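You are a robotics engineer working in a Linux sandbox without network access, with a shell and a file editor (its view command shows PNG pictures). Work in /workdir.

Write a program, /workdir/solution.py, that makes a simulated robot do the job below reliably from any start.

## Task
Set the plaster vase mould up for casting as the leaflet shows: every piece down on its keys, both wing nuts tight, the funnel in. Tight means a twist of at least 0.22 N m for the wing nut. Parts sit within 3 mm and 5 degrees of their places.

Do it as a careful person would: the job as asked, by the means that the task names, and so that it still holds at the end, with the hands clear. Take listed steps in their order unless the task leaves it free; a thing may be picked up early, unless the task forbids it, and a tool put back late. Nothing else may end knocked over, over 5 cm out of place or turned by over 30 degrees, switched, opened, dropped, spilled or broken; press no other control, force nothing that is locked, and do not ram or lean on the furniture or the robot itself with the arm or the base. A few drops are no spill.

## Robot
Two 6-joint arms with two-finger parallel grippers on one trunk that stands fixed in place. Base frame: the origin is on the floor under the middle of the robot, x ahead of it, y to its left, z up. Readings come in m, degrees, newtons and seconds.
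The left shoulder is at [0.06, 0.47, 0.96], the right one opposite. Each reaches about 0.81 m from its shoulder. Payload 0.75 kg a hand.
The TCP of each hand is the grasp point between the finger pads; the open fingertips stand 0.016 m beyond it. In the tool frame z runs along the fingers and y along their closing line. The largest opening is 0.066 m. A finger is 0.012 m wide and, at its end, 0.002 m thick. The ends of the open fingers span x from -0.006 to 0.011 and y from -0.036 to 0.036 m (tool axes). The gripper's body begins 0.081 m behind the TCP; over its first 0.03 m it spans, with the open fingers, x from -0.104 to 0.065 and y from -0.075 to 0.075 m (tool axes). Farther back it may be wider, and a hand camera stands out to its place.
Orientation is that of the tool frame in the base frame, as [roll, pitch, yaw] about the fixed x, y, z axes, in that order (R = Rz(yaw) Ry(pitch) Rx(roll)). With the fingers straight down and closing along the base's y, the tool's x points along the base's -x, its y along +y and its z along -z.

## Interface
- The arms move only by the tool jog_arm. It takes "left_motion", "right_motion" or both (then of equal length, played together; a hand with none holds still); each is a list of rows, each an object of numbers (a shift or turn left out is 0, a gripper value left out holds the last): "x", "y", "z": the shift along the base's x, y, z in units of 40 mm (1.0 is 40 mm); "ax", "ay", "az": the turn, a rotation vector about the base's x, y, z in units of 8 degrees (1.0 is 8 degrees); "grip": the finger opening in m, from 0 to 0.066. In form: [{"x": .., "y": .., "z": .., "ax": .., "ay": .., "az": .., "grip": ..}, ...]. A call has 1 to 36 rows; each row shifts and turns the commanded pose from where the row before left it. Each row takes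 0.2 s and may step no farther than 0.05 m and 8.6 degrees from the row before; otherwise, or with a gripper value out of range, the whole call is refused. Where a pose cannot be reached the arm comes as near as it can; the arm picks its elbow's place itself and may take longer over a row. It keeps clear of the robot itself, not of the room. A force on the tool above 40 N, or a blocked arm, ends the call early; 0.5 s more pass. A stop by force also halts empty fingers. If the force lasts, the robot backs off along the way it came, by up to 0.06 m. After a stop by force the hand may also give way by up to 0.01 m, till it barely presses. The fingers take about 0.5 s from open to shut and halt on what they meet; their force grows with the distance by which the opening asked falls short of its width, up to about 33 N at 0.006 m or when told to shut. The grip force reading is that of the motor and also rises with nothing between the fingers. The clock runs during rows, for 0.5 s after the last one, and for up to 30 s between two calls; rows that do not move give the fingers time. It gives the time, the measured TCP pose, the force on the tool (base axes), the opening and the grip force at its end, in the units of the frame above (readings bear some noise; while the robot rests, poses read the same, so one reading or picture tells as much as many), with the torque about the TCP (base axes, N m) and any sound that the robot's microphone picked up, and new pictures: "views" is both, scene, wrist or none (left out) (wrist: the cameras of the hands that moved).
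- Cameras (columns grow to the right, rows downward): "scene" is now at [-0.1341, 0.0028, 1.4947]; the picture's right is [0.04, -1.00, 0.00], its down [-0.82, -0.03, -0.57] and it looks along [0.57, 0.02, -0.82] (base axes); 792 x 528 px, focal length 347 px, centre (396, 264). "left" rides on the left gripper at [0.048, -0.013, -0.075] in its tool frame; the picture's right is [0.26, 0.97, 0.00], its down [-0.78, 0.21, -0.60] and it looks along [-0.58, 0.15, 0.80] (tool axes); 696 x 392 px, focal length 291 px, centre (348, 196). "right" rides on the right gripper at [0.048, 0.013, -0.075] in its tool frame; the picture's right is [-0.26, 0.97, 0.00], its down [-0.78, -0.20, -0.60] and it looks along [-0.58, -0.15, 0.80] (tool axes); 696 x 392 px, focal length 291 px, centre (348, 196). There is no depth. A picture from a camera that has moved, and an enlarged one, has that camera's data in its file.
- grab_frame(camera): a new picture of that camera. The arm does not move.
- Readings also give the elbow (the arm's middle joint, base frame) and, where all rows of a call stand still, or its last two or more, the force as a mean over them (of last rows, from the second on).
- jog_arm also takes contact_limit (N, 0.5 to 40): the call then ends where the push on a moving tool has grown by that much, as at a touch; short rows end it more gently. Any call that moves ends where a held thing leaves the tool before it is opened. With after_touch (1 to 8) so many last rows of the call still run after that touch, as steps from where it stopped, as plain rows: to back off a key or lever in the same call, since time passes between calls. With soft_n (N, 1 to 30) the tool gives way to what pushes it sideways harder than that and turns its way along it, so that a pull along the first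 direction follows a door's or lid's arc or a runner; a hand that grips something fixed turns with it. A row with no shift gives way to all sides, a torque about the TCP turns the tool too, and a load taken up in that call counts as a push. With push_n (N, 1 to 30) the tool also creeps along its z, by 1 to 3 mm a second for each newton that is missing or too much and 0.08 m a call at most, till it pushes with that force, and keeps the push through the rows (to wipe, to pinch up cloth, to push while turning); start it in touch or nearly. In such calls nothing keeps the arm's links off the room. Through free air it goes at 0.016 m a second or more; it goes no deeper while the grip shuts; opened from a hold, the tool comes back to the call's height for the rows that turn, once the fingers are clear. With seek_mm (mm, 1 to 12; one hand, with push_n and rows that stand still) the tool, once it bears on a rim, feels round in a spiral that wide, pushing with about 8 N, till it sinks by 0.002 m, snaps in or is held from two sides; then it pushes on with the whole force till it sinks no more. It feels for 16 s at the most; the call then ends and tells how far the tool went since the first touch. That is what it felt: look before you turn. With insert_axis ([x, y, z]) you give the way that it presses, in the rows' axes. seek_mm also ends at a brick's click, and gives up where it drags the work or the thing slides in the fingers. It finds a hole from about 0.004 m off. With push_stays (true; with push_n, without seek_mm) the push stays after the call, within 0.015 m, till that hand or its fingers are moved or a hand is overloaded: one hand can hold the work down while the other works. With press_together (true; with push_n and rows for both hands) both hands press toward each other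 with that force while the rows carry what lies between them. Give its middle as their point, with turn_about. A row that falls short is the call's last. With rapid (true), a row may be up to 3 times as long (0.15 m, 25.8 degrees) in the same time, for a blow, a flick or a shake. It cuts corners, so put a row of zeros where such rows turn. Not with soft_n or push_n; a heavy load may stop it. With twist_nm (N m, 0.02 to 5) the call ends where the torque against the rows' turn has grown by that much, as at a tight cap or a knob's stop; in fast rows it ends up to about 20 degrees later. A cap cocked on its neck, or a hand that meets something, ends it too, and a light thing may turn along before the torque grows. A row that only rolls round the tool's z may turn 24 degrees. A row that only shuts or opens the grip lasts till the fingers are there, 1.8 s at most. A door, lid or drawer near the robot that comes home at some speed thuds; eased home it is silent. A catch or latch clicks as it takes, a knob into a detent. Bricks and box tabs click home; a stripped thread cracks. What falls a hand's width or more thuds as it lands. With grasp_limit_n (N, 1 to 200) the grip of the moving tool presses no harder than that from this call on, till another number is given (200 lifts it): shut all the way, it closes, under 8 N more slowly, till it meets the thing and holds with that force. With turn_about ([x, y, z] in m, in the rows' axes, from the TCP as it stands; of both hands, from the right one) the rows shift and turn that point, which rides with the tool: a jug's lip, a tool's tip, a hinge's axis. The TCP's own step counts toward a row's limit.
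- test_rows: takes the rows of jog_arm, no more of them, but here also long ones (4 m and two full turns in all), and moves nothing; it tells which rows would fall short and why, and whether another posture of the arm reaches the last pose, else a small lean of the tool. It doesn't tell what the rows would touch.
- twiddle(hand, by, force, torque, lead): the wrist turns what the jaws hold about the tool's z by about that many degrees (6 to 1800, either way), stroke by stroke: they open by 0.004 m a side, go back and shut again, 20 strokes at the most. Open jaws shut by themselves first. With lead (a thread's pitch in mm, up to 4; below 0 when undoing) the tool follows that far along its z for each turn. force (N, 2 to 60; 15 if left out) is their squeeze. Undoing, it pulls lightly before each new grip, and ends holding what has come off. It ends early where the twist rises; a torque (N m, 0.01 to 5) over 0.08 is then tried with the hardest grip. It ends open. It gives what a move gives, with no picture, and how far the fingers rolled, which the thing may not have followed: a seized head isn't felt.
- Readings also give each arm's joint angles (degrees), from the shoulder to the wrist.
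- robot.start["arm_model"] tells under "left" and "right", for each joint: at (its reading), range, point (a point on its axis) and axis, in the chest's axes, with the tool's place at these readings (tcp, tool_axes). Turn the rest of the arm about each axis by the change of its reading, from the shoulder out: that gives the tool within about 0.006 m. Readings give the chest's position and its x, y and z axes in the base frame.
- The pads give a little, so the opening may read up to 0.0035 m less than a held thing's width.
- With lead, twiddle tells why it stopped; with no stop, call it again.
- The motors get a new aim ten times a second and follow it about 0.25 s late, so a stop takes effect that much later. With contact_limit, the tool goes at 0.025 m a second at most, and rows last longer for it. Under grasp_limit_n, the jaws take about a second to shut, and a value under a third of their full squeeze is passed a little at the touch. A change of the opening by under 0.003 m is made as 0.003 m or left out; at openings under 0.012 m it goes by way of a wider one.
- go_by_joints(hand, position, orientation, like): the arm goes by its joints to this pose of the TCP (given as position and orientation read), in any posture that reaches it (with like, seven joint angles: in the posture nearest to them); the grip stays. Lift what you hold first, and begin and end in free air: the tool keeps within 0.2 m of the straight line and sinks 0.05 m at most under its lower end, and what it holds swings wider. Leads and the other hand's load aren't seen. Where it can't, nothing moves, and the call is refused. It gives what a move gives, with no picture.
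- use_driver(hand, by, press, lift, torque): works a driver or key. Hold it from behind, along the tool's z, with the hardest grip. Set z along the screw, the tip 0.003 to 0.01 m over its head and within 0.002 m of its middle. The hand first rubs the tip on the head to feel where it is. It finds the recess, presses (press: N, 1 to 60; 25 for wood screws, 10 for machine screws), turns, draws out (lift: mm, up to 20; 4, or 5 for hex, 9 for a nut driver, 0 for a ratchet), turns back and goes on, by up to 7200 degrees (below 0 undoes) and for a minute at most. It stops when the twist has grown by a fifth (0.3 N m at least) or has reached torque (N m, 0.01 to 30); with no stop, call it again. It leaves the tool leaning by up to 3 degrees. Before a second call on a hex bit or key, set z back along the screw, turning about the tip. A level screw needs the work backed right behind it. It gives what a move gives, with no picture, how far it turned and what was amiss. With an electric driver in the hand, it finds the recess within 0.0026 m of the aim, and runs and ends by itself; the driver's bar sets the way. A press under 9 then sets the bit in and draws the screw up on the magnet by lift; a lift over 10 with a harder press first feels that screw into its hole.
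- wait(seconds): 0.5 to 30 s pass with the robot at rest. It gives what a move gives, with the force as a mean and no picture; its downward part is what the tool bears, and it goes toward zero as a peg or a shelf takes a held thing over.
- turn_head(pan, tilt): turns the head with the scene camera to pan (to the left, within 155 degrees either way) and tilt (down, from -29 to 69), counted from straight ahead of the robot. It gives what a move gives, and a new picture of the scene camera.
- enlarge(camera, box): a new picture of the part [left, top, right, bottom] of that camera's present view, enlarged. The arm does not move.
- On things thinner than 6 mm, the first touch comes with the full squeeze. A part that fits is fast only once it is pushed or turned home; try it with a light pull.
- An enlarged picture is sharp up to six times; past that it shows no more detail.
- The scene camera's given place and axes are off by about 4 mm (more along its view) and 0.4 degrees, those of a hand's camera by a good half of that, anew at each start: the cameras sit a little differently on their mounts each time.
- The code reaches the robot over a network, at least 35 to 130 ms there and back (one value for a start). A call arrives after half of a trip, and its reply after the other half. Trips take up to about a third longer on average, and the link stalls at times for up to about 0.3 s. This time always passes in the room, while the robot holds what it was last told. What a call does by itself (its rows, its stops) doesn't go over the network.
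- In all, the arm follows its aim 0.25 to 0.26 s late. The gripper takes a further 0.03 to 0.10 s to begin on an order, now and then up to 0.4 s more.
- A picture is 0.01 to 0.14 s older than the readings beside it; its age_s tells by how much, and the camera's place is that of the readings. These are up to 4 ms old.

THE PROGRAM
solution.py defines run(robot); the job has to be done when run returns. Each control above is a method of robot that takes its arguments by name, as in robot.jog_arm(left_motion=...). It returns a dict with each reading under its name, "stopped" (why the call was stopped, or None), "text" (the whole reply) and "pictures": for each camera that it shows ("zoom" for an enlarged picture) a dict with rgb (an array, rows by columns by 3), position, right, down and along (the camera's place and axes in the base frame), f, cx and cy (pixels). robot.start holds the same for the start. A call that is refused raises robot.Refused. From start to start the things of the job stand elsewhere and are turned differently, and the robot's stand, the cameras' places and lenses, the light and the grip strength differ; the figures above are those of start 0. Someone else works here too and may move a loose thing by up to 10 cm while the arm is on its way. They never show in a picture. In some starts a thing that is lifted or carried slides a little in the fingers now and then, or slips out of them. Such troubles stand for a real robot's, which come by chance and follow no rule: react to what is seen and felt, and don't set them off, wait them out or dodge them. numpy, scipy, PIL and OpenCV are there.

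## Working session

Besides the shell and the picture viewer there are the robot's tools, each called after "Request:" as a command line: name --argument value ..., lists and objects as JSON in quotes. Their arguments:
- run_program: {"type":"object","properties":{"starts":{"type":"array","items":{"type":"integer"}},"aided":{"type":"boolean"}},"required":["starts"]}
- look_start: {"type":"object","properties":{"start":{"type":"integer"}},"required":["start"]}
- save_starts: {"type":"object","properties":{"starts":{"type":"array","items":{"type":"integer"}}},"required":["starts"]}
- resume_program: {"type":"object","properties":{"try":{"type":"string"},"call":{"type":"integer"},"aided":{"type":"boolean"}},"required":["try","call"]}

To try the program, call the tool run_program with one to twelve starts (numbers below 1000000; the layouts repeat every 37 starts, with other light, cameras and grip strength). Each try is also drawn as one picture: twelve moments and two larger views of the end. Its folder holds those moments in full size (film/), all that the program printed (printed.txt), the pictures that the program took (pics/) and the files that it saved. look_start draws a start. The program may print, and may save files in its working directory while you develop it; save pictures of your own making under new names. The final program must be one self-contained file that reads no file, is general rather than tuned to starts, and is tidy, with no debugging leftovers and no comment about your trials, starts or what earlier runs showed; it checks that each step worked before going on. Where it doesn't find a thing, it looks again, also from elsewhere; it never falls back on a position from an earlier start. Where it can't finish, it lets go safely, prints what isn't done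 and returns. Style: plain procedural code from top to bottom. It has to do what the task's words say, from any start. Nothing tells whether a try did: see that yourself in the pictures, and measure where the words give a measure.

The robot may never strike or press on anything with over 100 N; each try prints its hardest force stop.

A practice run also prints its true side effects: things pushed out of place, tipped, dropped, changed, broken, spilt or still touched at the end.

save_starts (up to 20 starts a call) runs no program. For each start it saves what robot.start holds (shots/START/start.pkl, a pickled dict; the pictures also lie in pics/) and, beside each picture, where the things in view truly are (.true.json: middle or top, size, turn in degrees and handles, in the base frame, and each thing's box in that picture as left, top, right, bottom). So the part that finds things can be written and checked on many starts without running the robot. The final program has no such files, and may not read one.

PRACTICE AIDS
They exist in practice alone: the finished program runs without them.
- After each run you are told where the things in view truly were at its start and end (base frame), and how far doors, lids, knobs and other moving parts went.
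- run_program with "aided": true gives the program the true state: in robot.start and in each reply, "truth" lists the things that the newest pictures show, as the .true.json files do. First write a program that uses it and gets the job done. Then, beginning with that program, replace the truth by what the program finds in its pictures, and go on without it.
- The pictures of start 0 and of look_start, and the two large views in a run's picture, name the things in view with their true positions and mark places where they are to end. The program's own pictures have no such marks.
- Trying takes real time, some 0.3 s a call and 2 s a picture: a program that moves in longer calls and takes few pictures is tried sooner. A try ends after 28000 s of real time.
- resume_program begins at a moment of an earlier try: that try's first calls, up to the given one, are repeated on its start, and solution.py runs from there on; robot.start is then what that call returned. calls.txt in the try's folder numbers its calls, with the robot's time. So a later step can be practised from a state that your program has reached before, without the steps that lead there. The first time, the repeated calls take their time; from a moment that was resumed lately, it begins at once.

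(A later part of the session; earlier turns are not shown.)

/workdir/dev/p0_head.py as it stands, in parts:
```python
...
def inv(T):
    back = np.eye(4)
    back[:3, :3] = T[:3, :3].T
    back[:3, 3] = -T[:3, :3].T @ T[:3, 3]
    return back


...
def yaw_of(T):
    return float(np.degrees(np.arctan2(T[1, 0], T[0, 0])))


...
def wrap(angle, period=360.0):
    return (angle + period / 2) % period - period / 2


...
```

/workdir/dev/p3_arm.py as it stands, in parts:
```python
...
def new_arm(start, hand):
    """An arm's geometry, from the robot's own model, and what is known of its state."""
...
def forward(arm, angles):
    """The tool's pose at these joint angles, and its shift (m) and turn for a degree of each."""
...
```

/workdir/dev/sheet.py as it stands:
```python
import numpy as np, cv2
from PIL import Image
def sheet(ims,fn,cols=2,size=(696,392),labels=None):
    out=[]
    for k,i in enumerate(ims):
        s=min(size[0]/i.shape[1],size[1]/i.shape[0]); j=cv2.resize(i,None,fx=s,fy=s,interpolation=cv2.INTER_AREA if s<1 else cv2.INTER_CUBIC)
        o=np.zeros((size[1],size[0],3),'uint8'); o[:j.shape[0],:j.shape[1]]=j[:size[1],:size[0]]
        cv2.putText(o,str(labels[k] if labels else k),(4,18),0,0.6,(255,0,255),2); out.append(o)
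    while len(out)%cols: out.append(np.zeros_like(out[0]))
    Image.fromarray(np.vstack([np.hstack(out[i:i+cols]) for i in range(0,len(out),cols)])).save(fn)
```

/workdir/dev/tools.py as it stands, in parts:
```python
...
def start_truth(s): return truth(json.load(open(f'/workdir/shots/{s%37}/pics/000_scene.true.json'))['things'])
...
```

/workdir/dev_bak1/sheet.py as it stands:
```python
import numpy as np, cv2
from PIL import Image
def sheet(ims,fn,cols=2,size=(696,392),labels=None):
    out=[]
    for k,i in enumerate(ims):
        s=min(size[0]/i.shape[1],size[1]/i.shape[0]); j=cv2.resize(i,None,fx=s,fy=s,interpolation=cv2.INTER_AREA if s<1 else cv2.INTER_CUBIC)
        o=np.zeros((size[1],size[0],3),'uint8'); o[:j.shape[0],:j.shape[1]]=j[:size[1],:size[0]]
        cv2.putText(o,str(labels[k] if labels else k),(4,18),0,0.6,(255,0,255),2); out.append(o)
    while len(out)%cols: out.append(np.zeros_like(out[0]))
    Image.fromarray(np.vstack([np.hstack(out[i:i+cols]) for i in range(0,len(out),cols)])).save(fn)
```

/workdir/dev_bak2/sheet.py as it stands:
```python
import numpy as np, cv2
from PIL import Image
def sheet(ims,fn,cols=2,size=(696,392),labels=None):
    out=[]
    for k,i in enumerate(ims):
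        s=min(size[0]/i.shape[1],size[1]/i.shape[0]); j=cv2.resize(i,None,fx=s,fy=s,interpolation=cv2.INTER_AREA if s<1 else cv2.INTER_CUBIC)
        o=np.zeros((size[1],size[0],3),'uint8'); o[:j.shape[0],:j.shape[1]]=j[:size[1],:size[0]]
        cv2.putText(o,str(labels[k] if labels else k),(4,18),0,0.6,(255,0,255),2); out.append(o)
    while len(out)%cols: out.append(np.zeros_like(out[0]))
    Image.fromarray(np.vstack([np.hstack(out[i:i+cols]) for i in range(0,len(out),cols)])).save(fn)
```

```bash
cd /workdir/dev; cat build.py tools.py t_plan.py o.py ev.sh seg.sh v.sh; ls ../runs; ls ../runs/021_start0 | head -30
```

```text
"""build.py [resume=RUN/state_N] [stop=part] [extra files]: concatenates the parts into solution.py"""
import glob,sys
opts=dict(a.split('=') for a in sys.argv[1:] if '=' in a)
parts=sorted(glob.glob('/workdir/dev/p[0-9]_*.py'))
src=''.join(open(f).read() for f in parts+['/workdir/dev/'+a for a in sys.argv[1:] if '=' not in a])
if 'resume' in opts: src=src.replace('RESUME = None',f"RESUME = '/workdir/runs/{opts['resume']}.pkl'")
if 'stop' in opts: src=src.replace('STOP = "none"',f"STOP = '{opts['stop']}'")
open('/workdir/solution.py','w').write(src); compile(src,'solution.py','exec'); print(len(src.splitlines()),'lines')
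import sys,json,pickle,glob,time
sys.path.insert(0,'/workdir/dev')
from sheet import sheet
from PIL import Image
for _f in sorted(glob.glob('/workdir/dev/p[0-9]_*.py')): exec(compile(open(_f).read(),_f,'exec'))
np.set_printoptions(precision=4,suppress=True,linewidth=170)
def loadpic(path):
    c=json.load(open(path+'.json')); c['rgb']=np.array(Image.open(path+'.png').convert('RGB')); return c
def overlay(view,poses,names,forms,scale=1):
    im=cv2.resize(view['rgb'],None,fx=scale,fy=scale,interpolation=cv2.INTER_CUBIC).clip(0,255).astype('uint8')
    for n in names:
        own,px,nr,d=visible_edges(view,poses,n,forms)
        for p in px: cv2.circle(im,tuple(((p+.5)*scale*16-8).astype(int)),12,(255,0,0),-1,cv2.LINE_AA,4)
    return im
def tpose(t):
    return flat(t['centre'][0],t['centre'][1],t['foot_top_z'][0],t['yaw'])
KIND={'mould clamp base':'base','white mould foot':'foot','blue mould half':'blue','pink mould half':'pink','yellow mould top':'top','wooden clamp bar':'bar','green slip funnel':'funnel','wing nut':'nut','mould ware board':'board'}
def truth(things):
    P={}
    for t in things:
        k=KIND.get(t['name'])
        if k is None: continue
        if k in('blue','pink','nut'): k+='2' if k+'1' in P else '1'
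        P[k]=tpose(t)
    return P
def start_truth(s): return truth(json.load(open(f'/workdir/shots/{s%37}/pics/000_scene.true.json'))['things'])
def read_pose(r,h):
    T=np.eye(4); T[:3,:3]=Rotation.from_euler('xyz',r[h+'_orientation'],degrees=True).as_matrix(); T[:3,3]=r[h+'_position']; return T
def plan_view(P,title='',extra=()):
    im=np.full((330,620,3),255,'uint8'); px=lambda p:(int(310-p[1]*600),int(330-(p[0]-.18)*600))
    for n,T in list(P.items())+list(extra):
        k=n.rstrip('12*')
        if k not in SHAPES: continue
        d=SHAPES[k]['dims']/2
        c=carry(T,np.array([[1,1,0],[1,-1,0],[-1,-1,0],[-1,1,0]])*d)
        col=(255,0,0) if n.endswith('*') else {'blue':(0,0,255),'pink':(255,0,255),'top':(200,200,0),'funnel':(0,160,0),'bar':(140,70,0),'board':(255,170,0)}.get(k,(0,0,0))
        cv2.polylines(im,[np.array([px(p) for p in c])],True,col,1,cv2.LINE_AA)
        if k in('blue','pink'):
            c=carry(T,[[0,0,0],[.028,0,0]]); cv2.line(im,px(c[0]),px(c[1]),(255,0,0))
        if k=='board': cv2.circle(im,px(carry(T,[.2,0,0])),9,col)
    for y in(.47,-.47): cv2.circle(im,px((.06,y)),int(.59*600),(180,180,180))
    cv2.putText(im,title,(5,15),0,.5,(0,0,0)); return im
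def grid(ims,cols,path):
    h=max(i.shape[0] for i in ims); w=max(i.shape[1] for i in ims)
    out=np.zeros((h*((len(ims)+cols-1)//cols),w*cols,3),'uint8')
    for k,i in enumerate(ims): out[k//cols*h:k//cols*h+i.shape[0],k%cols*w:k%cols*w+i.shape[1]]=i
    Image.fromarray(out).save(path)
def dbg(*a): DBG.append(' '.join(str(x) for x in a))
def show(*a,**k): pass
def keep_sight(*a): pass
class Replay:
    def __init__(self,run,call):
        self.dir=f'/workdir/runs/{run}/pics/'; self.call=call
        self.first=int(open(f'/workdir/runs/{run}/first').read()) if glob.glob(f'/workdir/runs/{run}/first') else 0
    def pic(self,cam):
        self.call+=1; return loadpic(self.dir+f'{self.call-self.first:03d}_{cam}')
    def grab_frame(self,camera): return {'pictures':{camera:self.pic(camera)}}
    def enlarge(self,camera,box): return {'pictures':{'zoom':self.pic('zoom')}}
def load_sight(run,f,done):
    kind,poses,arm,args=pickle.load(open(f,'rb')); call=int(f[:-4].split('_')[-1])
    st=pickle.load(open(sorted(glob.glob(f'/workdir/runs/{run}/state_*.pkl'))[0],'rb'))
    return kind,SimpleNamespace(robot=Replay(run,call),poses=poses,done=set(done),whole=st['whole'],arms=[arm]),arm,args
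class Seq:
    """robot that replays the given pictures"""
    def __init__(self,paths): self.paths=list(paths)
    def grab_frame(self,camera): return {'pictures':{camera:loadpic(self.paths.pop(0))}}
    def enlarge(self,camera,box): return {'pictures':{'zoom':loadpic(self.paths.pop(0))}}
def sights(run,skip=6):
    """all sights of a run, by order: (file, kind, job, arm, args); skip = wrist pictures before the first sight"""
    import os
    d=f'/workdir/runs/{run}/'
    pics=sorted((p[:-4] for p in glob.glob(d+'pics/*.png')),key=lambda p:int(os.path.basename(p).split('_')[0]))
    idx=[k for k,p in enumerate(pics) if p.endswith(('left','right'))][skip:]
    st=pickle.load(open(sorted(glob.glob(d+'state_*.pkl'))[0],'rb'))
    for f,k in zip(sorted(glob.glob(d+'s[0-9]*.pkl')),idx):
        kind,poses,arm,args=pickle.load(open(f,'rb'))[:4]
        done={n for n in PARTS if is_seated(poses,n) and n!=arm.held and kind_of(n)!='nut'}
        yield os.path.basename(f),kind,SimpleNamespace(robot=Seq(pics[k:k+2]),poses=poses,done=done,whole=st['whole'],arms=[arm]),arm,args
def mould_views(run):
    """(state, view) for each checkpoint with parts on the base"""
    import os
    d=f'/workdir/runs/{run}/'
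    pics=sorted((os.path.basename(p)[:-4] for p in glob.glob(d+'pics/*.png')),key=lambda p:int(p.split('_')[0]))
    zs={int(p.split('_')[0]):p for p in pics if p.endswith('zoom')}
    last=[zs[n] for n in zs if all(n-k in zs for k in (1,2,3)) and n+1 not in zs]
    sts=[pickle.load(open(f,'rb')) for f in sorted(glob.glob(d+'state_*.pkl'),key=lambda f:int(f[:-4].split('_')[-1]))]
    sts=[s for s in sts if any(on_mould(s['poses'],n) for n in PARTS)]
    return [(s,make_view(loadpic(d+'pics/'+p),'head',np.eye(4))) for s,p in zip(sts,last)]
def stack_offsets(s,view):
    poses=dict(s['poses']); names=[n for n in PARTS[:7] if n in s['done']]
    for n in names: poses[n]=seat_of(poses,n)@flat(0,0,0,180*(abs(wrap(yaw_of(poses[n])-yaw_of(seat_of(poses,n))))>90))
    seats={n:poses[n] for n in names}
    free={'head':(poses['head'],(4,4,4,.4,.4,.4))}|{n:(poses[n],(2,2,.05,.05,.05,2)) for n in names}
    sup=fit([(view,n) for n in ['base']+names],poses,FORMS,free,(2,1.2,.7,.4,.3,.25))
    return {n:gap(poses[n],seats[n]) for n in names},sup,poses
exec(open('/workdir/dev/tools.py').read())
def desc(way):
    c,arm,h=way; p=(h@PINCH)
    lean=np.degrees(np.arcsin(h[2,0])); 
    return f"{arm.name[0]} c{c:.1f} x{p[0,3]*1000:.0f} yaw{wrap(np.degrees(np.arctan2(-h[0,1],h[1,1]))):.0f} l{-lean:.0f}"
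def simulate(s,P,verbose=True):
    st=pickle.load(open(f'/workdir/shots/{s%12}/start.pkl','rb')); arms=[new_arm(st,h) for h in('left','right')]
    P0=dict(P); log=[]; t0=time.time(); ok=True
    for it in range(12):
        target=P['base'] if base_margin(arms,P,P['base'])>-0.003 else base_target(arms,P)
        name=first_to_clear(arms,P,target)
        if name:
            plan=clearing_plan(arms,P,name,target)
            if not plan: log.append('NO FERRY '+name); ok=False; break
            log.append(f'F:{plan[0]}[{desc(plan[1])}]'); P[plan[0]]=plan[2]
        elif target is not P['base']:
            plan=rod_plan(arms,P,target)
            if not plan: log.append('NO RODS'); ok=False; break
            log.append(f'slide{plan[1][:2,3].round(2)}{yaw_of(plan[1]):.0f} m{base_margin(arms,P,plan[1])*1000:.0f} c{plan[0][0][0]:.1f},{plan[0][1][0]:.1f}'); P['base']=plan[1]
        else: break
    else: ok=False
    P1=dict(P)
    for name in PARTS:
        plan=best_plan(P,name,P[name],seating_plans(arms,P,name))
        if not plan: log.append('NO '+name); ok=False; P[name]=seat_of(P,name); continue
        log.append(f'{name}[{desc(plan[0])}]'); P[name]=plan[1]
    if verbose or not ok: print(s,ok,round(time.time()-t0),'s',' '.join(log))
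    return plan_view(P0,str(s),[(n+'*',T) for n,T in P1.items() if not near(T,P0[n],.001)]),ok
if __name__=='__main__':
    ss=[int(a) for a in sys.argv[1:]] or range(12)
    grid([simulate(s,start_truth(s))[0] for s in ss],3,'/tmp/plans.png')
"""o.py run n n n ...: stacks overlay pictures into /tmp/a.png (S = scale)"""
import sys,glob,os
from PIL import Image
ims=[Image.open(glob.glob(f'/workdir/runs/{sys.argv[1]}/o{int(k):03d}_*.jpg')[0]) for k in sys.argv[2:]]
W=1500; x=y=h=0; pos=[]
for i in ims:
    if x+i.width>W: x=0; y+=h; h=0
    pos.append((x,y)); x+=i.width; h=max(h,i.height)
out=Image.new('RGB',(max(p[0]+i.width for p,i in zip(pos,ims)),y+h))
for p,i in zip(pos,ims): out.paste(i,p)
s=float(os.environ.get('S',1)); out.resize((int(out.width*s),int(out.height*s)),Image.LANCZOS).save('/tmp/a.png')
#!/bin/bash
# ev.sh run: events only
W=200 ./v.sh $1 | grep -E "SETBACK|FERRY|SLIDE|SOUND|STOPPED|LOST|PUT|gone${X:+|$X}" | sed -E 's/; the commanded pose is now the measured one \[\]//; s/hand out of reach, approached as far as the arm can//' | cut -c1-${C:-130}
seg () 
{ 
    W=220 ./v.sh 021_start$1 | awk "/^CALL $2 /{on=1} /^CALL $3 /{on=0} on" | grep -E "$4" | sed -E 's/ w [0-9.]+ [0-9.]+//; s/idle [-0-9.]+ //; s/\[\]//g' | cut -c1-${5:-110}
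}
#!/bin/bash
# v.sh rundir [from-line]: compact debug view
grep -v '  search' /workdir/runs/$1/dbg.txt | cut -c1-${W:-150} | awk '/^ *\[o/{printf " %s",$1;next}{printf "\n%s",$0}' | sed -E 's/ +/ /g; s/\[ /[/g; s/ \]/]/g' | tail -n +${2:-1}; echo
001_start0
003_start0
004_start0
005_start0
006_start0
006_start1
006_start10
006_start11
006_start2
006_start3
006_start4
006_start5
006_start6
006_start7
006_start8
006_start9
007_start0
008_start0
009_start10
010_start10
011_start10
012_start10
013_start1
013_start10
014_start10
015_start10
016_start10
016_start3
017_start10
018_start10
019_start10
020_start10
021_start0
021_start1
021_start10
021_start11
021_start2
021_start3
021_start4
021_start5
021_start6
021_start7
021_start8
021_start9
calls.txt
dbg.txt
film
film.png
moves.txt
o001_mount.jpg
o002_mount.jpg
o003_sight.jpg
o004_sight.jpg
o005_sight.jpg
o006_sight.jpg
o007_sight.jpg
o008_sight.jpg
o009_sight.jpg
o010_sight.jpg
o011_sight.jpg
o012_sight.jpg
o013_sight.jpg
o014_sight.jpg
o015_sight.jpg
o016_sight.jpg
o017_sight.jpg
o018_sight.jpg
o019_sight.jpg
o020_sight.jpg
o021_sight.jpg
o022_sight.jpg
o023_sight.jpg
o024_sight.jpg
o025_sight.jpg
```

View /workdir/runs/021_start0/film.png

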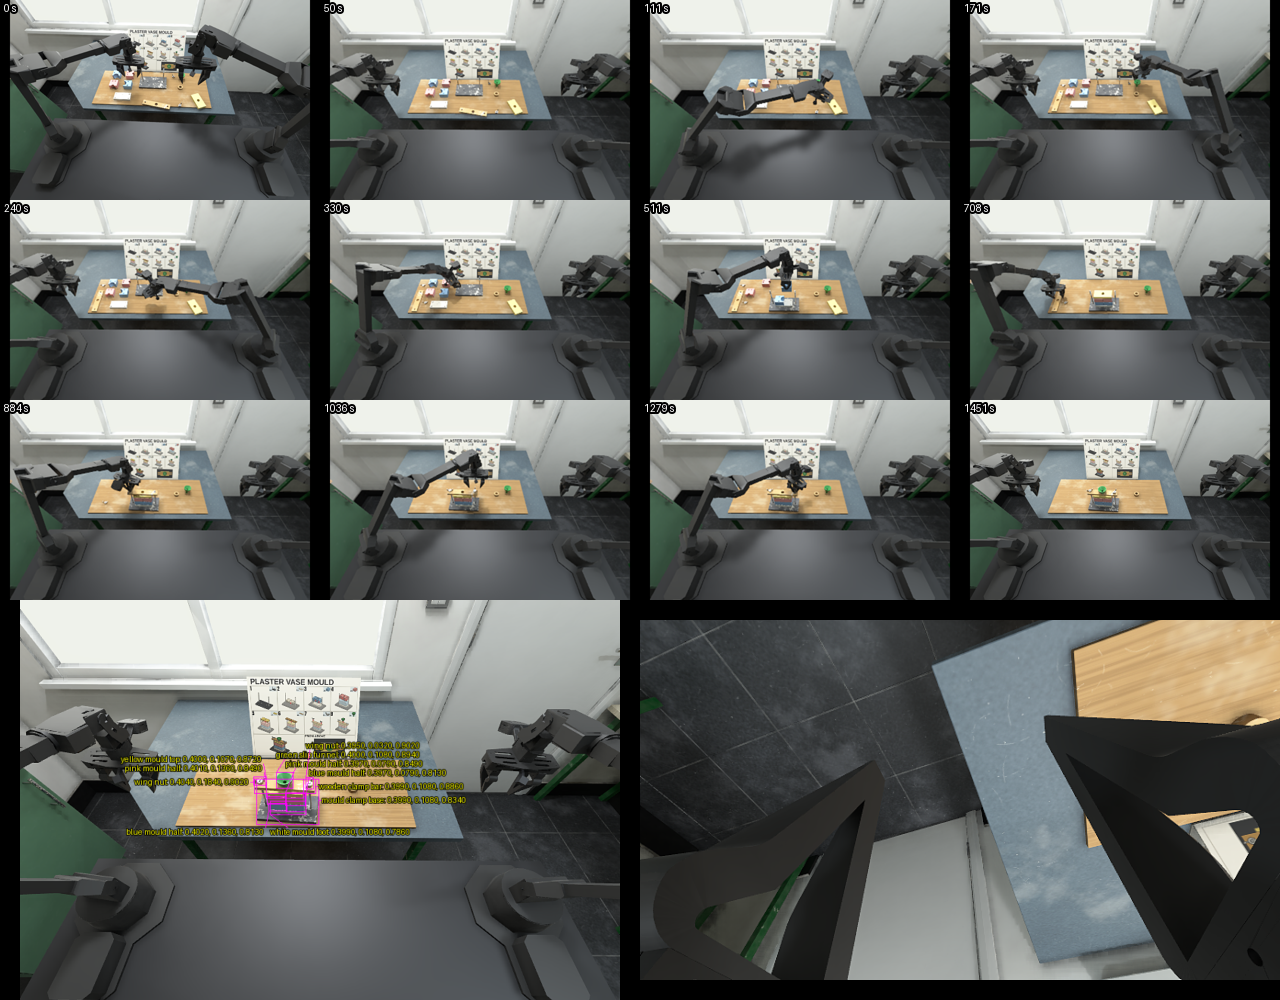

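```bash
cd /workdir/dev; cp -r /workdir/dev /workdir/dev_bak3; python3 t_plan.py 2>&1 | cut -c1-420
```

```text
0 True 14 s F:bar[l c0.3 x0 yaw0 l10] F:funnel[r c1.0 x0 yaw30 l20] F:nut1[r c2.3 x0 yaw0 l30] F:nut1[l c0.8 x0 yaw-180 l0] F:nut2[l c2.6 x0 yaw0 l30] slide[0.4  0.11]-90 m15 c1.0,0.9 foot[l c3.8 x-20 yaw-180 l10] blue1[l c0.0 x0 yaw0 l0] blue2[l c0.6 x0 yaw0 l0] pink1[l c0.3 x0 yaw0 l0] pink2[l c0.6 x0 yaw0 l0] top[r c5.5 x10 yaw-180 l40] bar[l c0.8 x20 yaw0 l0] nut1[l c0.0 x2 yaw-180 l0] nut2[l c0.1 x-2 yaw0 l0] fu
1 True 8 s F:bar[r c0.0 x0 yaw-180 l0] F:nut1[l c8.0 x0 yaw-180 l40] slide[0.4  0.04]-90 m13 c0.9,0.9 foot[l c3.6 x40 yaw0 l20] blue1[l c0.0 x0 yaw0 l0] blue2[l c0.7 x0 yaw0 l0] pink1[l c0.5 x-10 yaw0 l0] pink2[l c0.7 x0 yaw0 l0] top[r c1.0 x0 yaw0 l20] bar[r c1.1 x0 yaw-180 l20] nut1[l c0.0 x2 yaw-180 l0] nut2[r c0.0 x-2 yaw0 l0] funnel[r c2.3 x0 yaw120 l30]
2 True 10 s F:bar[l c0.3 x0 yaw0 l10] F:nut2[r c1.2 x0 yaw90 l0] F:nut2[l c0.0 x0 yaw0 l0] slide[0.4  0.04]-90 m13 c0.9,0.9 foot[l c3.3 x-20 yaw-180 l10] blue1[l c0.0 x0 yaw0 l0] blue2[l c0.7 x0 yaw0 l0] pink1[l c0.5 x-10 yaw0 l0] pink2[l c0.7 x0 yaw0 l0] top[r c1.2 x10 yaw-180 l20] bar[l c0.0 x0 yaw0 l0] nut1[r c0.0 x-2 yaw0 l0] nut2[l c0.0 x-2 yaw0 l0] funnel[r c1.0 x0 yaw-30 l20]
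3 True 16 s F:blue1[l c0.2 x-10 yaw0 l0] F:bar[r c1.5 x20 yaw-180 l10] F:nut1[r c1.0 x0 yaw90 l0] F:nut1[l c0.3 x0 yaw0 l10] slide[ 0.43 -0.01]15 m-65 c0.9,0.9 F:pink1[l c0.4 x0 yaw-180 l10] slide[0.41 0.03]55 m12 c0.9,1.0 foot[l c3.3 x20 yaw0 l10] blue1[l c0.2 x0 yaw0 l0] blue2[l c2.0 x0 yaw0 l0] pink1[l c0.1 x0 yaw-180 l0] pink2[l c0.3 x0 yaw0 l10] top[r c0.8 x10 yaw-180 l10] bar[r c0.9 x20 yaw-180 l10] nut1[l c0.0
4 True 15 s F:bar[l c0.9 x-20 yaw0 l10] F:funnel[r c0.0 x0 yaw30 l0] F:nut1[r c0.4 x0 yaw0 l10] F:nut1[l c0.7 x0 yaw-180 l0] F:nut2[r c0.3 x0 yaw0 l10] F:nut2[l c0.1 x0 yaw-180 l0] slide[0.4  0.11]-90 m15 c1.0,0.9 foot[l c3.8 x-20 yaw-180 l10] blue1[l c0.0 x0 yaw0 l0] blue2[l c0.6 x0 yaw0 l0] pink1[l c0.3 x0 yaw0 l0] pink2[l c0.6 x0 yaw0 l0] top[r c4.5 x30 yaw0 l-30] bar[l c0.0 x0 yaw0 l0] nut1[l c0.0 x2 yaw-180 l0] 
5 True 10 s F:nut1[r c1.7 x0 yaw-90 l10] F:nut1[l c1.0 x0 yaw90 l0] F:nut2[l c0.3 x0 yaw-180 l10] slide[0.4  0.11]-90 m15 c1.0,0.9 foot[l c3.4 x-20 yaw-180 l10] blue1[l c2.2 x10 yaw0 l20] blue2[l c0.6 x0 yaw0 l0] pink1[l c0.3 x0 yaw0 l0] pink2[l c0.6 x0 yaw0 l0] top[r c3.1 x20 yaw-180 l30] bar[r c6.3 x40 yaw-180 l30] nut1[l c0.0 x2 yaw-180 l0] nut2[l c0.0 x2 yaw-180 l0] funnel[r c4.0 x0 yaw30 l30]
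6 True 15 s F:bar[r c2.6 x-40 yaw0 l0] F:nut1[r c1.0 x0 yaw-180 l20] F:nut1[l c0.0 x0 yaw0 l0] F:nut2[l c0.0 x0 yaw-180 l0] F:nut1[l c0.1 x0 yaw0 l0] slide[0.39 0.1 ]-90 m13 c1.0,0.9 foot[l c4.5 x-20 yaw-180 l10] blue1[l c0.0 x0 yaw0 l0] blue2[l c0.7 x0 yaw0 l0] pink1[l c0.3 x0 yaw0 l0] pink2[l c0.7 x0 yaw0 l0] top[r c2.3 x0 yaw0 l30] bar[r c3.1 x-20 yaw0 l30] nut1[l c0.1 x-2 yaw0 l0] nut2[l c0.0 x2 yaw-180 l0] funne
7 False 26 s F:blue1[l c0.0 x0 yaw0 l0] F:bar[r c0.0 x0 yaw0 l0] F:nut1[r c3.0 x0 yaw-90 l10] F:nut1[r c0.2 x0 yaw-180 l0] F:nut1[r c0.5 x0 yaw-180 l-10] F:nut1[r c0.5 x0 yaw-180 l-10] F:nut1[r c0.5 x0 yaw-180 l-10] F:nut1[r c0.5 x0 yaw-180 l-10] F:nut1[r c0.5 x0 yaw-180 l-10] F:nut1[r c0.5 x0 yaw-180 l-10] F:nut1[r c0.5 x0 yaw-180 l-10] F:nut1[r c0.5 x0 yaw-180 l-10] NO foot NO blue1 NO blue2 NO pink1 pink2[l c2.9 x
8 True 11 s F:bar[l c2.8 x0 yaw0 l10] F:pink1[l c0.3 x0 yaw-180 l10] F:nut1[r c0.1 x0 yaw0 l0] F:nut1[l c0.6 x0 yaw-180 l0] slide[0.39 0.04]96 m17 c1.0,0.9 foot[l c3.2 x-20 yaw-180 l10] blue1[l c0.0 x0 yaw0 l0] blue2[l c0.9 x0 yaw0 l0] pink1[l c0.5 x0 yaw0 l0] pink2[l c0.9 x0 yaw0 l0] top[r c1.1 x0 yaw-180 l20] bar[l c0.0 x0 yaw0 l0] nut1[l c0.0 x2 yaw-180 l0] nut2[r c0.0 x-2 yaw0 l0] funnel[r c1.0 x0 yaw30 l20]
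9 True 16 s F:blue1[l c0.3 x0 yaw0 l10] F:bar[r c0.1 x0 yaw-180 l0] F:nut2[r c0.3 x0 yaw-180 l10] F:foot[l c2.1 x-10 yaw-180 l-20] F:pink1[l c0.3 x0 yaw-180 l10] F:nut2[l c0.0 x0 yaw0 l0] slide[0.4  0.04]-90 m13 c0.9,0.9 foot[r c5.3 x-30 yaw-180 l20] blue1[l c0.7 x0 yaw0 l0] blue2[l c1.9 x0 yaw0 l0] pink1[l c0.1 x0 yaw-180 l0] pink2[l c0.6 x0 yaw0 l10] top[r c1.7 x20 yaw-180 l10] bar[r c1.2 x0 yaw-180 l20] nut1[r c0.
10 True 7 s F:bar[l c1.8 x20 yaw-180 l10] slide[0.4  0.04]-90 m13 c0.9,0.9 foot[l c3.3 x-20 yaw-180 l10] blue1[l c0.9 x0 yaw0 l10] blue2[l c0.7 x0 yaw0 l0] pink1[l c0.6 x-10 yaw0 l0] pink2[l c0.7 x0 yaw0 l0] top[r c1.1 x0 yaw-180 l20] bar[l c0.0 x0 yaw-180 l0] nut1[l c1.7 x-2 yaw0 l0] nut2[r c0.0 x-2 yaw0 l0] funnel[r c1.0 x0 yaw30 l20]
11 True 11 s F:bar[l c2.8 x0 yaw0 l10] F:nut1[r c0.0 x0 yaw-180 l0] F:nut2[r c0.3 x0 yaw-180 l10] F:nut2[l c0.1 x0 yaw0 l0] slide[0.4  0.11]-90 m15 c1.0,0.9 foot[l c3.4 x20 yaw0 l10] blue1[l c0.0 x0 yaw0 l0] blue2[l c0.6 x0 yaw0 l0] pink1[l c0.3 x0 yaw0 l0] pink2[l c0.6 x0 yaw0 l0] top[r c3.2 x-10 yaw-180 l-30] bar[l c0.0 x0 yaw0 l0] nut1[l c2.0 x-2 yaw0 l0] nut2[l c0.8 x2 yaw-180 l0] funnel[r c4.0 x0 yaw-90 l30]
```

View /tmp/plans.png

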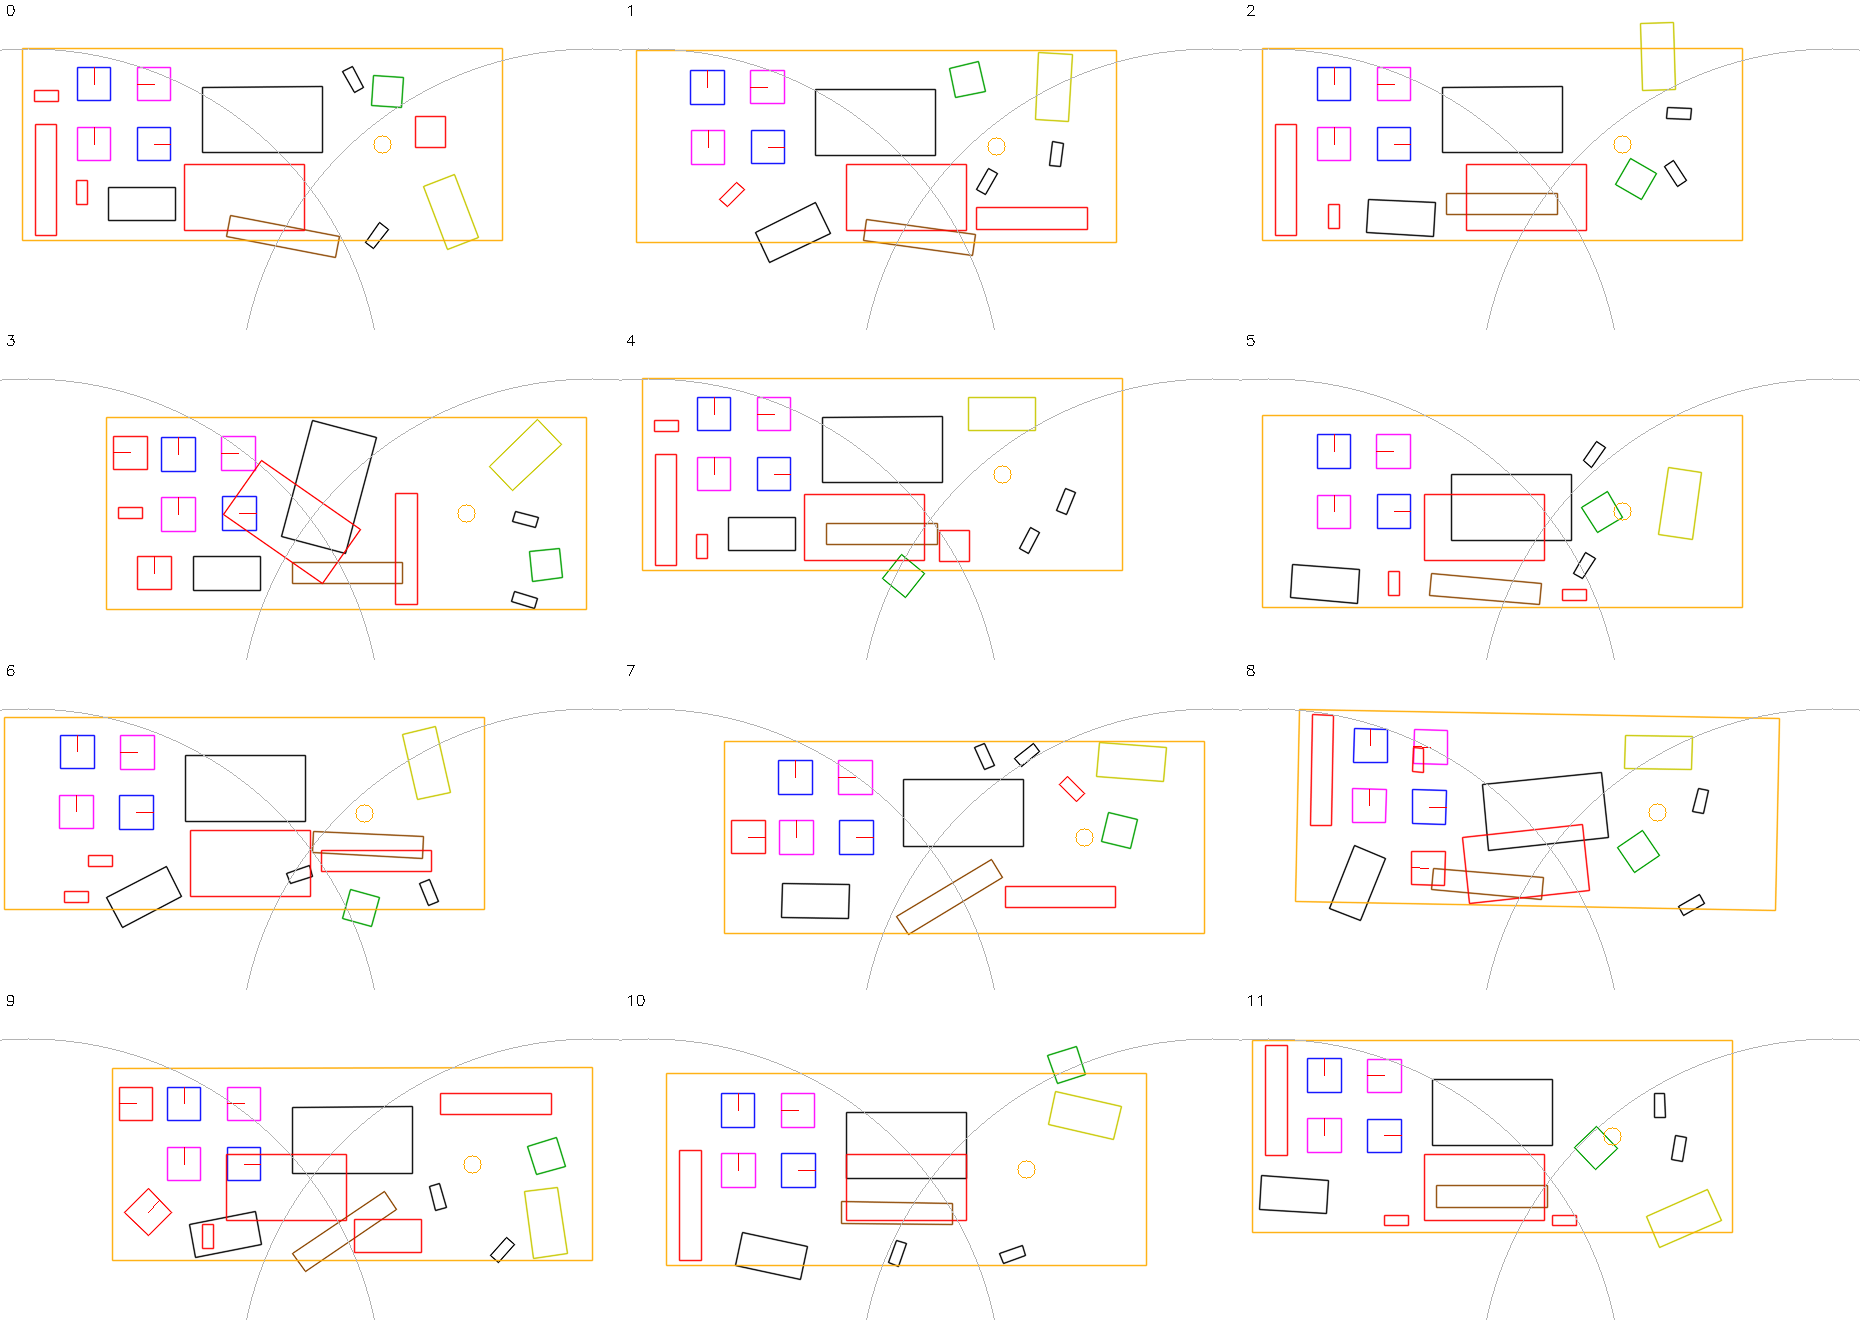

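```bash
cd /workdir/dev; cat > /tmp/t.py <<'E'
exec(open('/workdir/dev/tools.py').read())
for s in range(12):
    P=start_truth(s); b=P['board']; 
    st=pickle.load(open(f'/workdir/shots/{s}/start.pkl','rb')); arms=[new_arm(st,h) for h in('left','right')]
    print(s,'board',b[:2,3].round(3),round(yaw_of(b)),'sh',arms[0].shoulder.round(3),arms[1].shoulder.round(3),' '.join(f"{n}({(inv(b)@T)[0,3]*1000:.0f},{(inv(b)@T)[1,3]*1000:.0f},{wrap(yaw_of(inv(b)@T)):.0f})" for n,T in P.items() if n in('base','bar','nut1','nut2','funnel','top','foot')))
E
python3 /tmp/t.py; tail -5 ../runs/021_start0/printed.txt
```

```text
0 board [0.49 0.08] -90 sh [0.06 0.47 0.96] [ 0.06 -0.47  0.96] base(0,40,0) foot(-200,-100,0) top(315,-113,-69) bar(35,-154,-11) funnel(209,88,86) nut1(152,108,119) nut2(191,-153,53)
1 board [0.486 0.09 ] -90 sh [0.06 0.47 0.96] [ 0.06 -0.47  0.96] base(-1,40,0) foot(-139,-144,26) top(296,99,87) bar(73,-152,-8) funnel(152,111,13) nut1(185,-59,-119) nut2(301,-13,82)
2 board [0.49 0.08] -90 sh [0.06 0.47 0.96] [ 0.06 -0.47  0.96] base(0,40,0) foot(-168,-123,177) top(260,146,-88) bar(0,-100,0) funnel(223,-58,150) nut1(295,51,177) nut2(289,-49,-58)
3 board [ 0.425 -0.061] -90 sh [0.06 0.47 0.96] [ 0.06 -0.47  0.96] base(-29,44,75) foot(-199,-101,0) top(298,96,-136) bar(1,-100,0) funnel(332,-86,-84) nut1(296,-145,-17) nut2(298,-11,-15)
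4 board [0.49 0.08] -90 sh [0.06 0.47 0.96] [ 0.06 -0.47  0.96] base(0,40,0) foot(-200,-100,0) top(200,100,0) bar(0,-100,0) funnel(36,-170,141) nut1(246,-111,63) nut2(307,-46,68)
5 board [0.428 0.08 ] -90 sh [0.06 0.47 0.96] [ 0.06 -0.47  0.96] base(16,6,0) foot(-295,-121,175) top(297,13,-98) bar(-28,-130,-5) funnel(167,-2,121) nut1(154,95,-125) nut2(137,-91,-121)
6 board [0.475 0.109] -90 sh [0.06 0.47 0.96] [ 0.06 -0.47  0.96] base(1,40,0) foot(-167,-140,28) top(303,83,103) bar(206,-53,177) funnel(194,-158,165) nut1(307,-132,-68) nut2(92,-103,-162)
7 board [ 0.435 -0.057] -90 sh [0.06 0.47 0.96] [ 0.06 -0.47  0.96] base(-1,40,0) foot(-248,-107,179) top(279,125,176) bar(-24,-100,-149) funnel(259,11,76) nut1(105,137,-141) nut2(34,134,-67)
8 board [0.48  0.021] -91 sh [0.06 0.47 0.96] [ 0.06 -0.47  0.96] base(13,-2,-173) foot(-298,-127,-111) top(200,100,0) bar(-81,-124,-4) funnel(169,-66,125) nut1(260,-153,-149) nut2(272,20,78)
9 board [ 0.44 -0.07] -90 sh [0.06 0.47 0.96] [ 0.06 -0.47  0.96] base(0,40,0) foot(-211,-118,-169) top(323,-98,-82) bar(-12,-112,34) funnel(324,13,-73) nut1(251,-144,49) nut2(143,-55,-74)
10 board [0.431 0.039] -90 sh [0.06 0.47 0.96] [ 0.06 -0.47  0.96] base(-1,40,0) foot(-225,-145,168) top(297,90,-13) bar(-16,-73,179) funnel(267,174,108) nut1(-15,-140,-110) nut2(177,-142,-160)
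11 board [0.486 0.096] -90 sh [0.06 0.47 0.96] [ 0.06 -0.47  0.96] base(0,40,0) foot(-331,-97,-4) top(319,-137,24) bar(-1,-100,0) funnel(173,-19,-136) nut1(279,52,-89) nut2(311,-20,-100)
The mould is set up.
setbacks 0 rounds 19 t 1451.1
```

```bash
cd /workdir/dev; cat > x_err.py <<'E'
exec(open('/workdir/dev/tools.py').read())
import re,os
def records(run):
    d=f'/workdir/runs/{run}/'; lines=open(d+'dbg.txt').read().split('\n'); res={}
    for a,b in zip(lines,lines[1:]):
        m=re.match(r' *\[o(\d+)\]',a)
        if m and b.startswith('   sight'):
            v=[float(x) for x in re.findall(r'-?\d+\.?\d*',b)]; res[int(m[1])]=v
    out=[]
    for f in sorted(glob.glob(d+'s[0-9]*.pkl')):
        n=int(os.path.basename(f)[1:4]); kind,poses,arm,args=pickle.load(open(f,'rb'))[:4]
        if n in res: out.append(SimpleNamespace(n=n,kind=kind,arm=arm,args=args,share=res[n][0],err=np.array(res[n][1:7]),held=arm.held))
    return out
if __name__=='__main__':
  for s in (0,2,5,10):
    R=records(f'021_start{s}')
    for hand in('left','right'):
        r=[x for x in R if x.arm.name==hand and x.share>0.8]
        A=np.array([forward(x.arm,x.arm.angles)[1]*np.r_[1000,1000,1000,1,1,1][:,None] for x in r]); e=np.array([x.err for x in r])
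        W=np.r_[1,1,1,3,3,3]
        q=np.linalg.lstsq((A*W[:,None]).reshape(-1,6),(e*W).ravel(),rcond=None)[0]
        print(s,hand,len(r),'raw rms',np.sqrt((e**2).mean(0)).round(1),'q',q.round(2),'res',(e-A@q).std(0).round(1))
        B=np.array([np.c_[a,np.r_[x.arm.read[:3,:3],np.zeros((3,3))],np.r_[np.zeros((3,3)),x.arm.read[:3,:3]],np.eye(6)] for a,x in zip(A,r)])
        M=(B*W[:,None]).reshape(-1,18); reg=np.diag(1/np.r_[[2]*6,[3]*3,[.5]*3,[4]*3,[.4]*3])
        q=np.linalg.lstsq(np.r_[M,reg],np.r_[(e*W).ravel(),np.zeros(18)],rcond=None)[0]
        print('      full',q.round(1),'res',(e-B@q).std(0).round(1))
E
python3 x_err.py
```

```text
0 left 93 raw rms [5.7 2.1 1.5 2.7 2.4 1.2] q [ 1.21  0.64 -1.16 -3.83  0.12  2.01] res [3.1 1.5 1.2 0.5 0.5 0.9]
      full [ 1.3 -0.   0.5 -3.5 -0.9  1.8  0.8 -0.1 -3.5 -0.1 -0.2 -0.1  5.  -2.  -0.9  0.4  0.1 -0. ] res [2.7 1.2 1.1 0.5 0.5 0.8]
0 right 15 raw rms [4.4 2.2 1.7 2.4 2.  3.3] q [-0.87 -0.07 -0.04  2.21 -0.25  1.65] res [2.  1.  0.7 0.9 0.6 1.8]
      full [-1.  -0.5  1.4  2.3 -1.1  2.7 -1.7 -1.2 -0.6 -0.8  0.1  0.2  0.6  3.8  2.  -0.6 -0.4  1.4] res [1.6 1.3 0.7 0.8 0.6 1.6]
2 left 68 raw rms [5.5 2.3 1.4 0.2 0.3 0.3] q [ 0.2  -0.99  1.61  0.01 -0.56  0.32] res [1.6 1.7 1.3 0.2 0.3 0.3]
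      full [-0.2 -0.2 -0.3 -0.2  0.1  0.1 -0.1 -0.6 -2.2 -0.  -0.1 -0.  -7.7  1.5 -4.7  0.   0.4 -0.1] res [1.1 0.8 1.2 0.2 0.2 0.3]
2 right 42 raw rms [6.3 7.7 6.6 5.1 1.1 2.3] q [ 0.78  1.64 -2.45 -3.87  4.49  0.98] res [3.6 1.7 1.5 0.7 0.5 1.3]
      full [ 1.2  1.2 -0.5 -3.4  3.5  1.1  0.3  1.4 -1.9  0.  -0.2  0.1  8.8  0.6  4.9 -0.3 -0.4  0.1] res [3.2 1.6 1.2 0.6 0.5 1.3]
5 left 74 raw rms [4.  5.6 2.7 1.2 0.5 2.5] q [ 0.41 -0.46  0.3   0.97 -0.57  2.56] res [1.8 1.4 0.7 0.3 0.3 0.5]
      full [-0.1 -0.1 -0.   0.4 -0.9  2.3 -0.4 -0.8 -2.5  0.1 -0.2 -0.1 -5.7 -2.5 -1.  -0.1  0.7 -0.2] res [1.3 0.8 0.7 0.3 0.3 0.5]
5 right 53 raw rms [4.3 4.9 1.2 0.9 0.5 0.5] q [ 0.03 -0.73  1.12 -0.66  0.6   0.6 ] res [1.1 1.1 1.1 0.3 0.1 0.4]
      full [-0.   0.3 -0.2 -0.6  0.6  0.8  0.5  0.3 -1.  -0.1  0.2  0.1 -3.6 -3.4  1.3 -0.3 -0.   0.3] res [0.8 1.  0.7 0.2 0.1 0.3]
10 left 51 raw rms [3.6 2.7 2.9 0.7 1.1 3.5] q [-0.58  0.65 -1.68  1.42  1.17 -4.5 ] res [1.6 1.5 0.6 0.2 0.3 0.3]
      full [-0.4  0.5 -0.5  1.4  0.2 -3.6 -0.9 -0.3 -4.   0.   0.1  0.2  2.9 -0.9  0.8  0.  -0.  -0.5] res [1.1 1.  0.7 0.2 0.3 0.3]
10 right 46 raw rms [ 4.8 10.8  1.2  0.9  1.9  1. ] q [-1.39  0.22 -0.67  0.98  2.38 -0.57] res [1.4 2.3 0.4 0.3 0.3 0.4]
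      full [-0.5 -0.3  0.1  1.2  2.   0.3  1.6  1.1  2.2  0.3  0.   0.   9.  -4.1  1.4 -0.2  0.   0.2] res [0.6 0.9 0.5 0.2 0.2 0.3]
```

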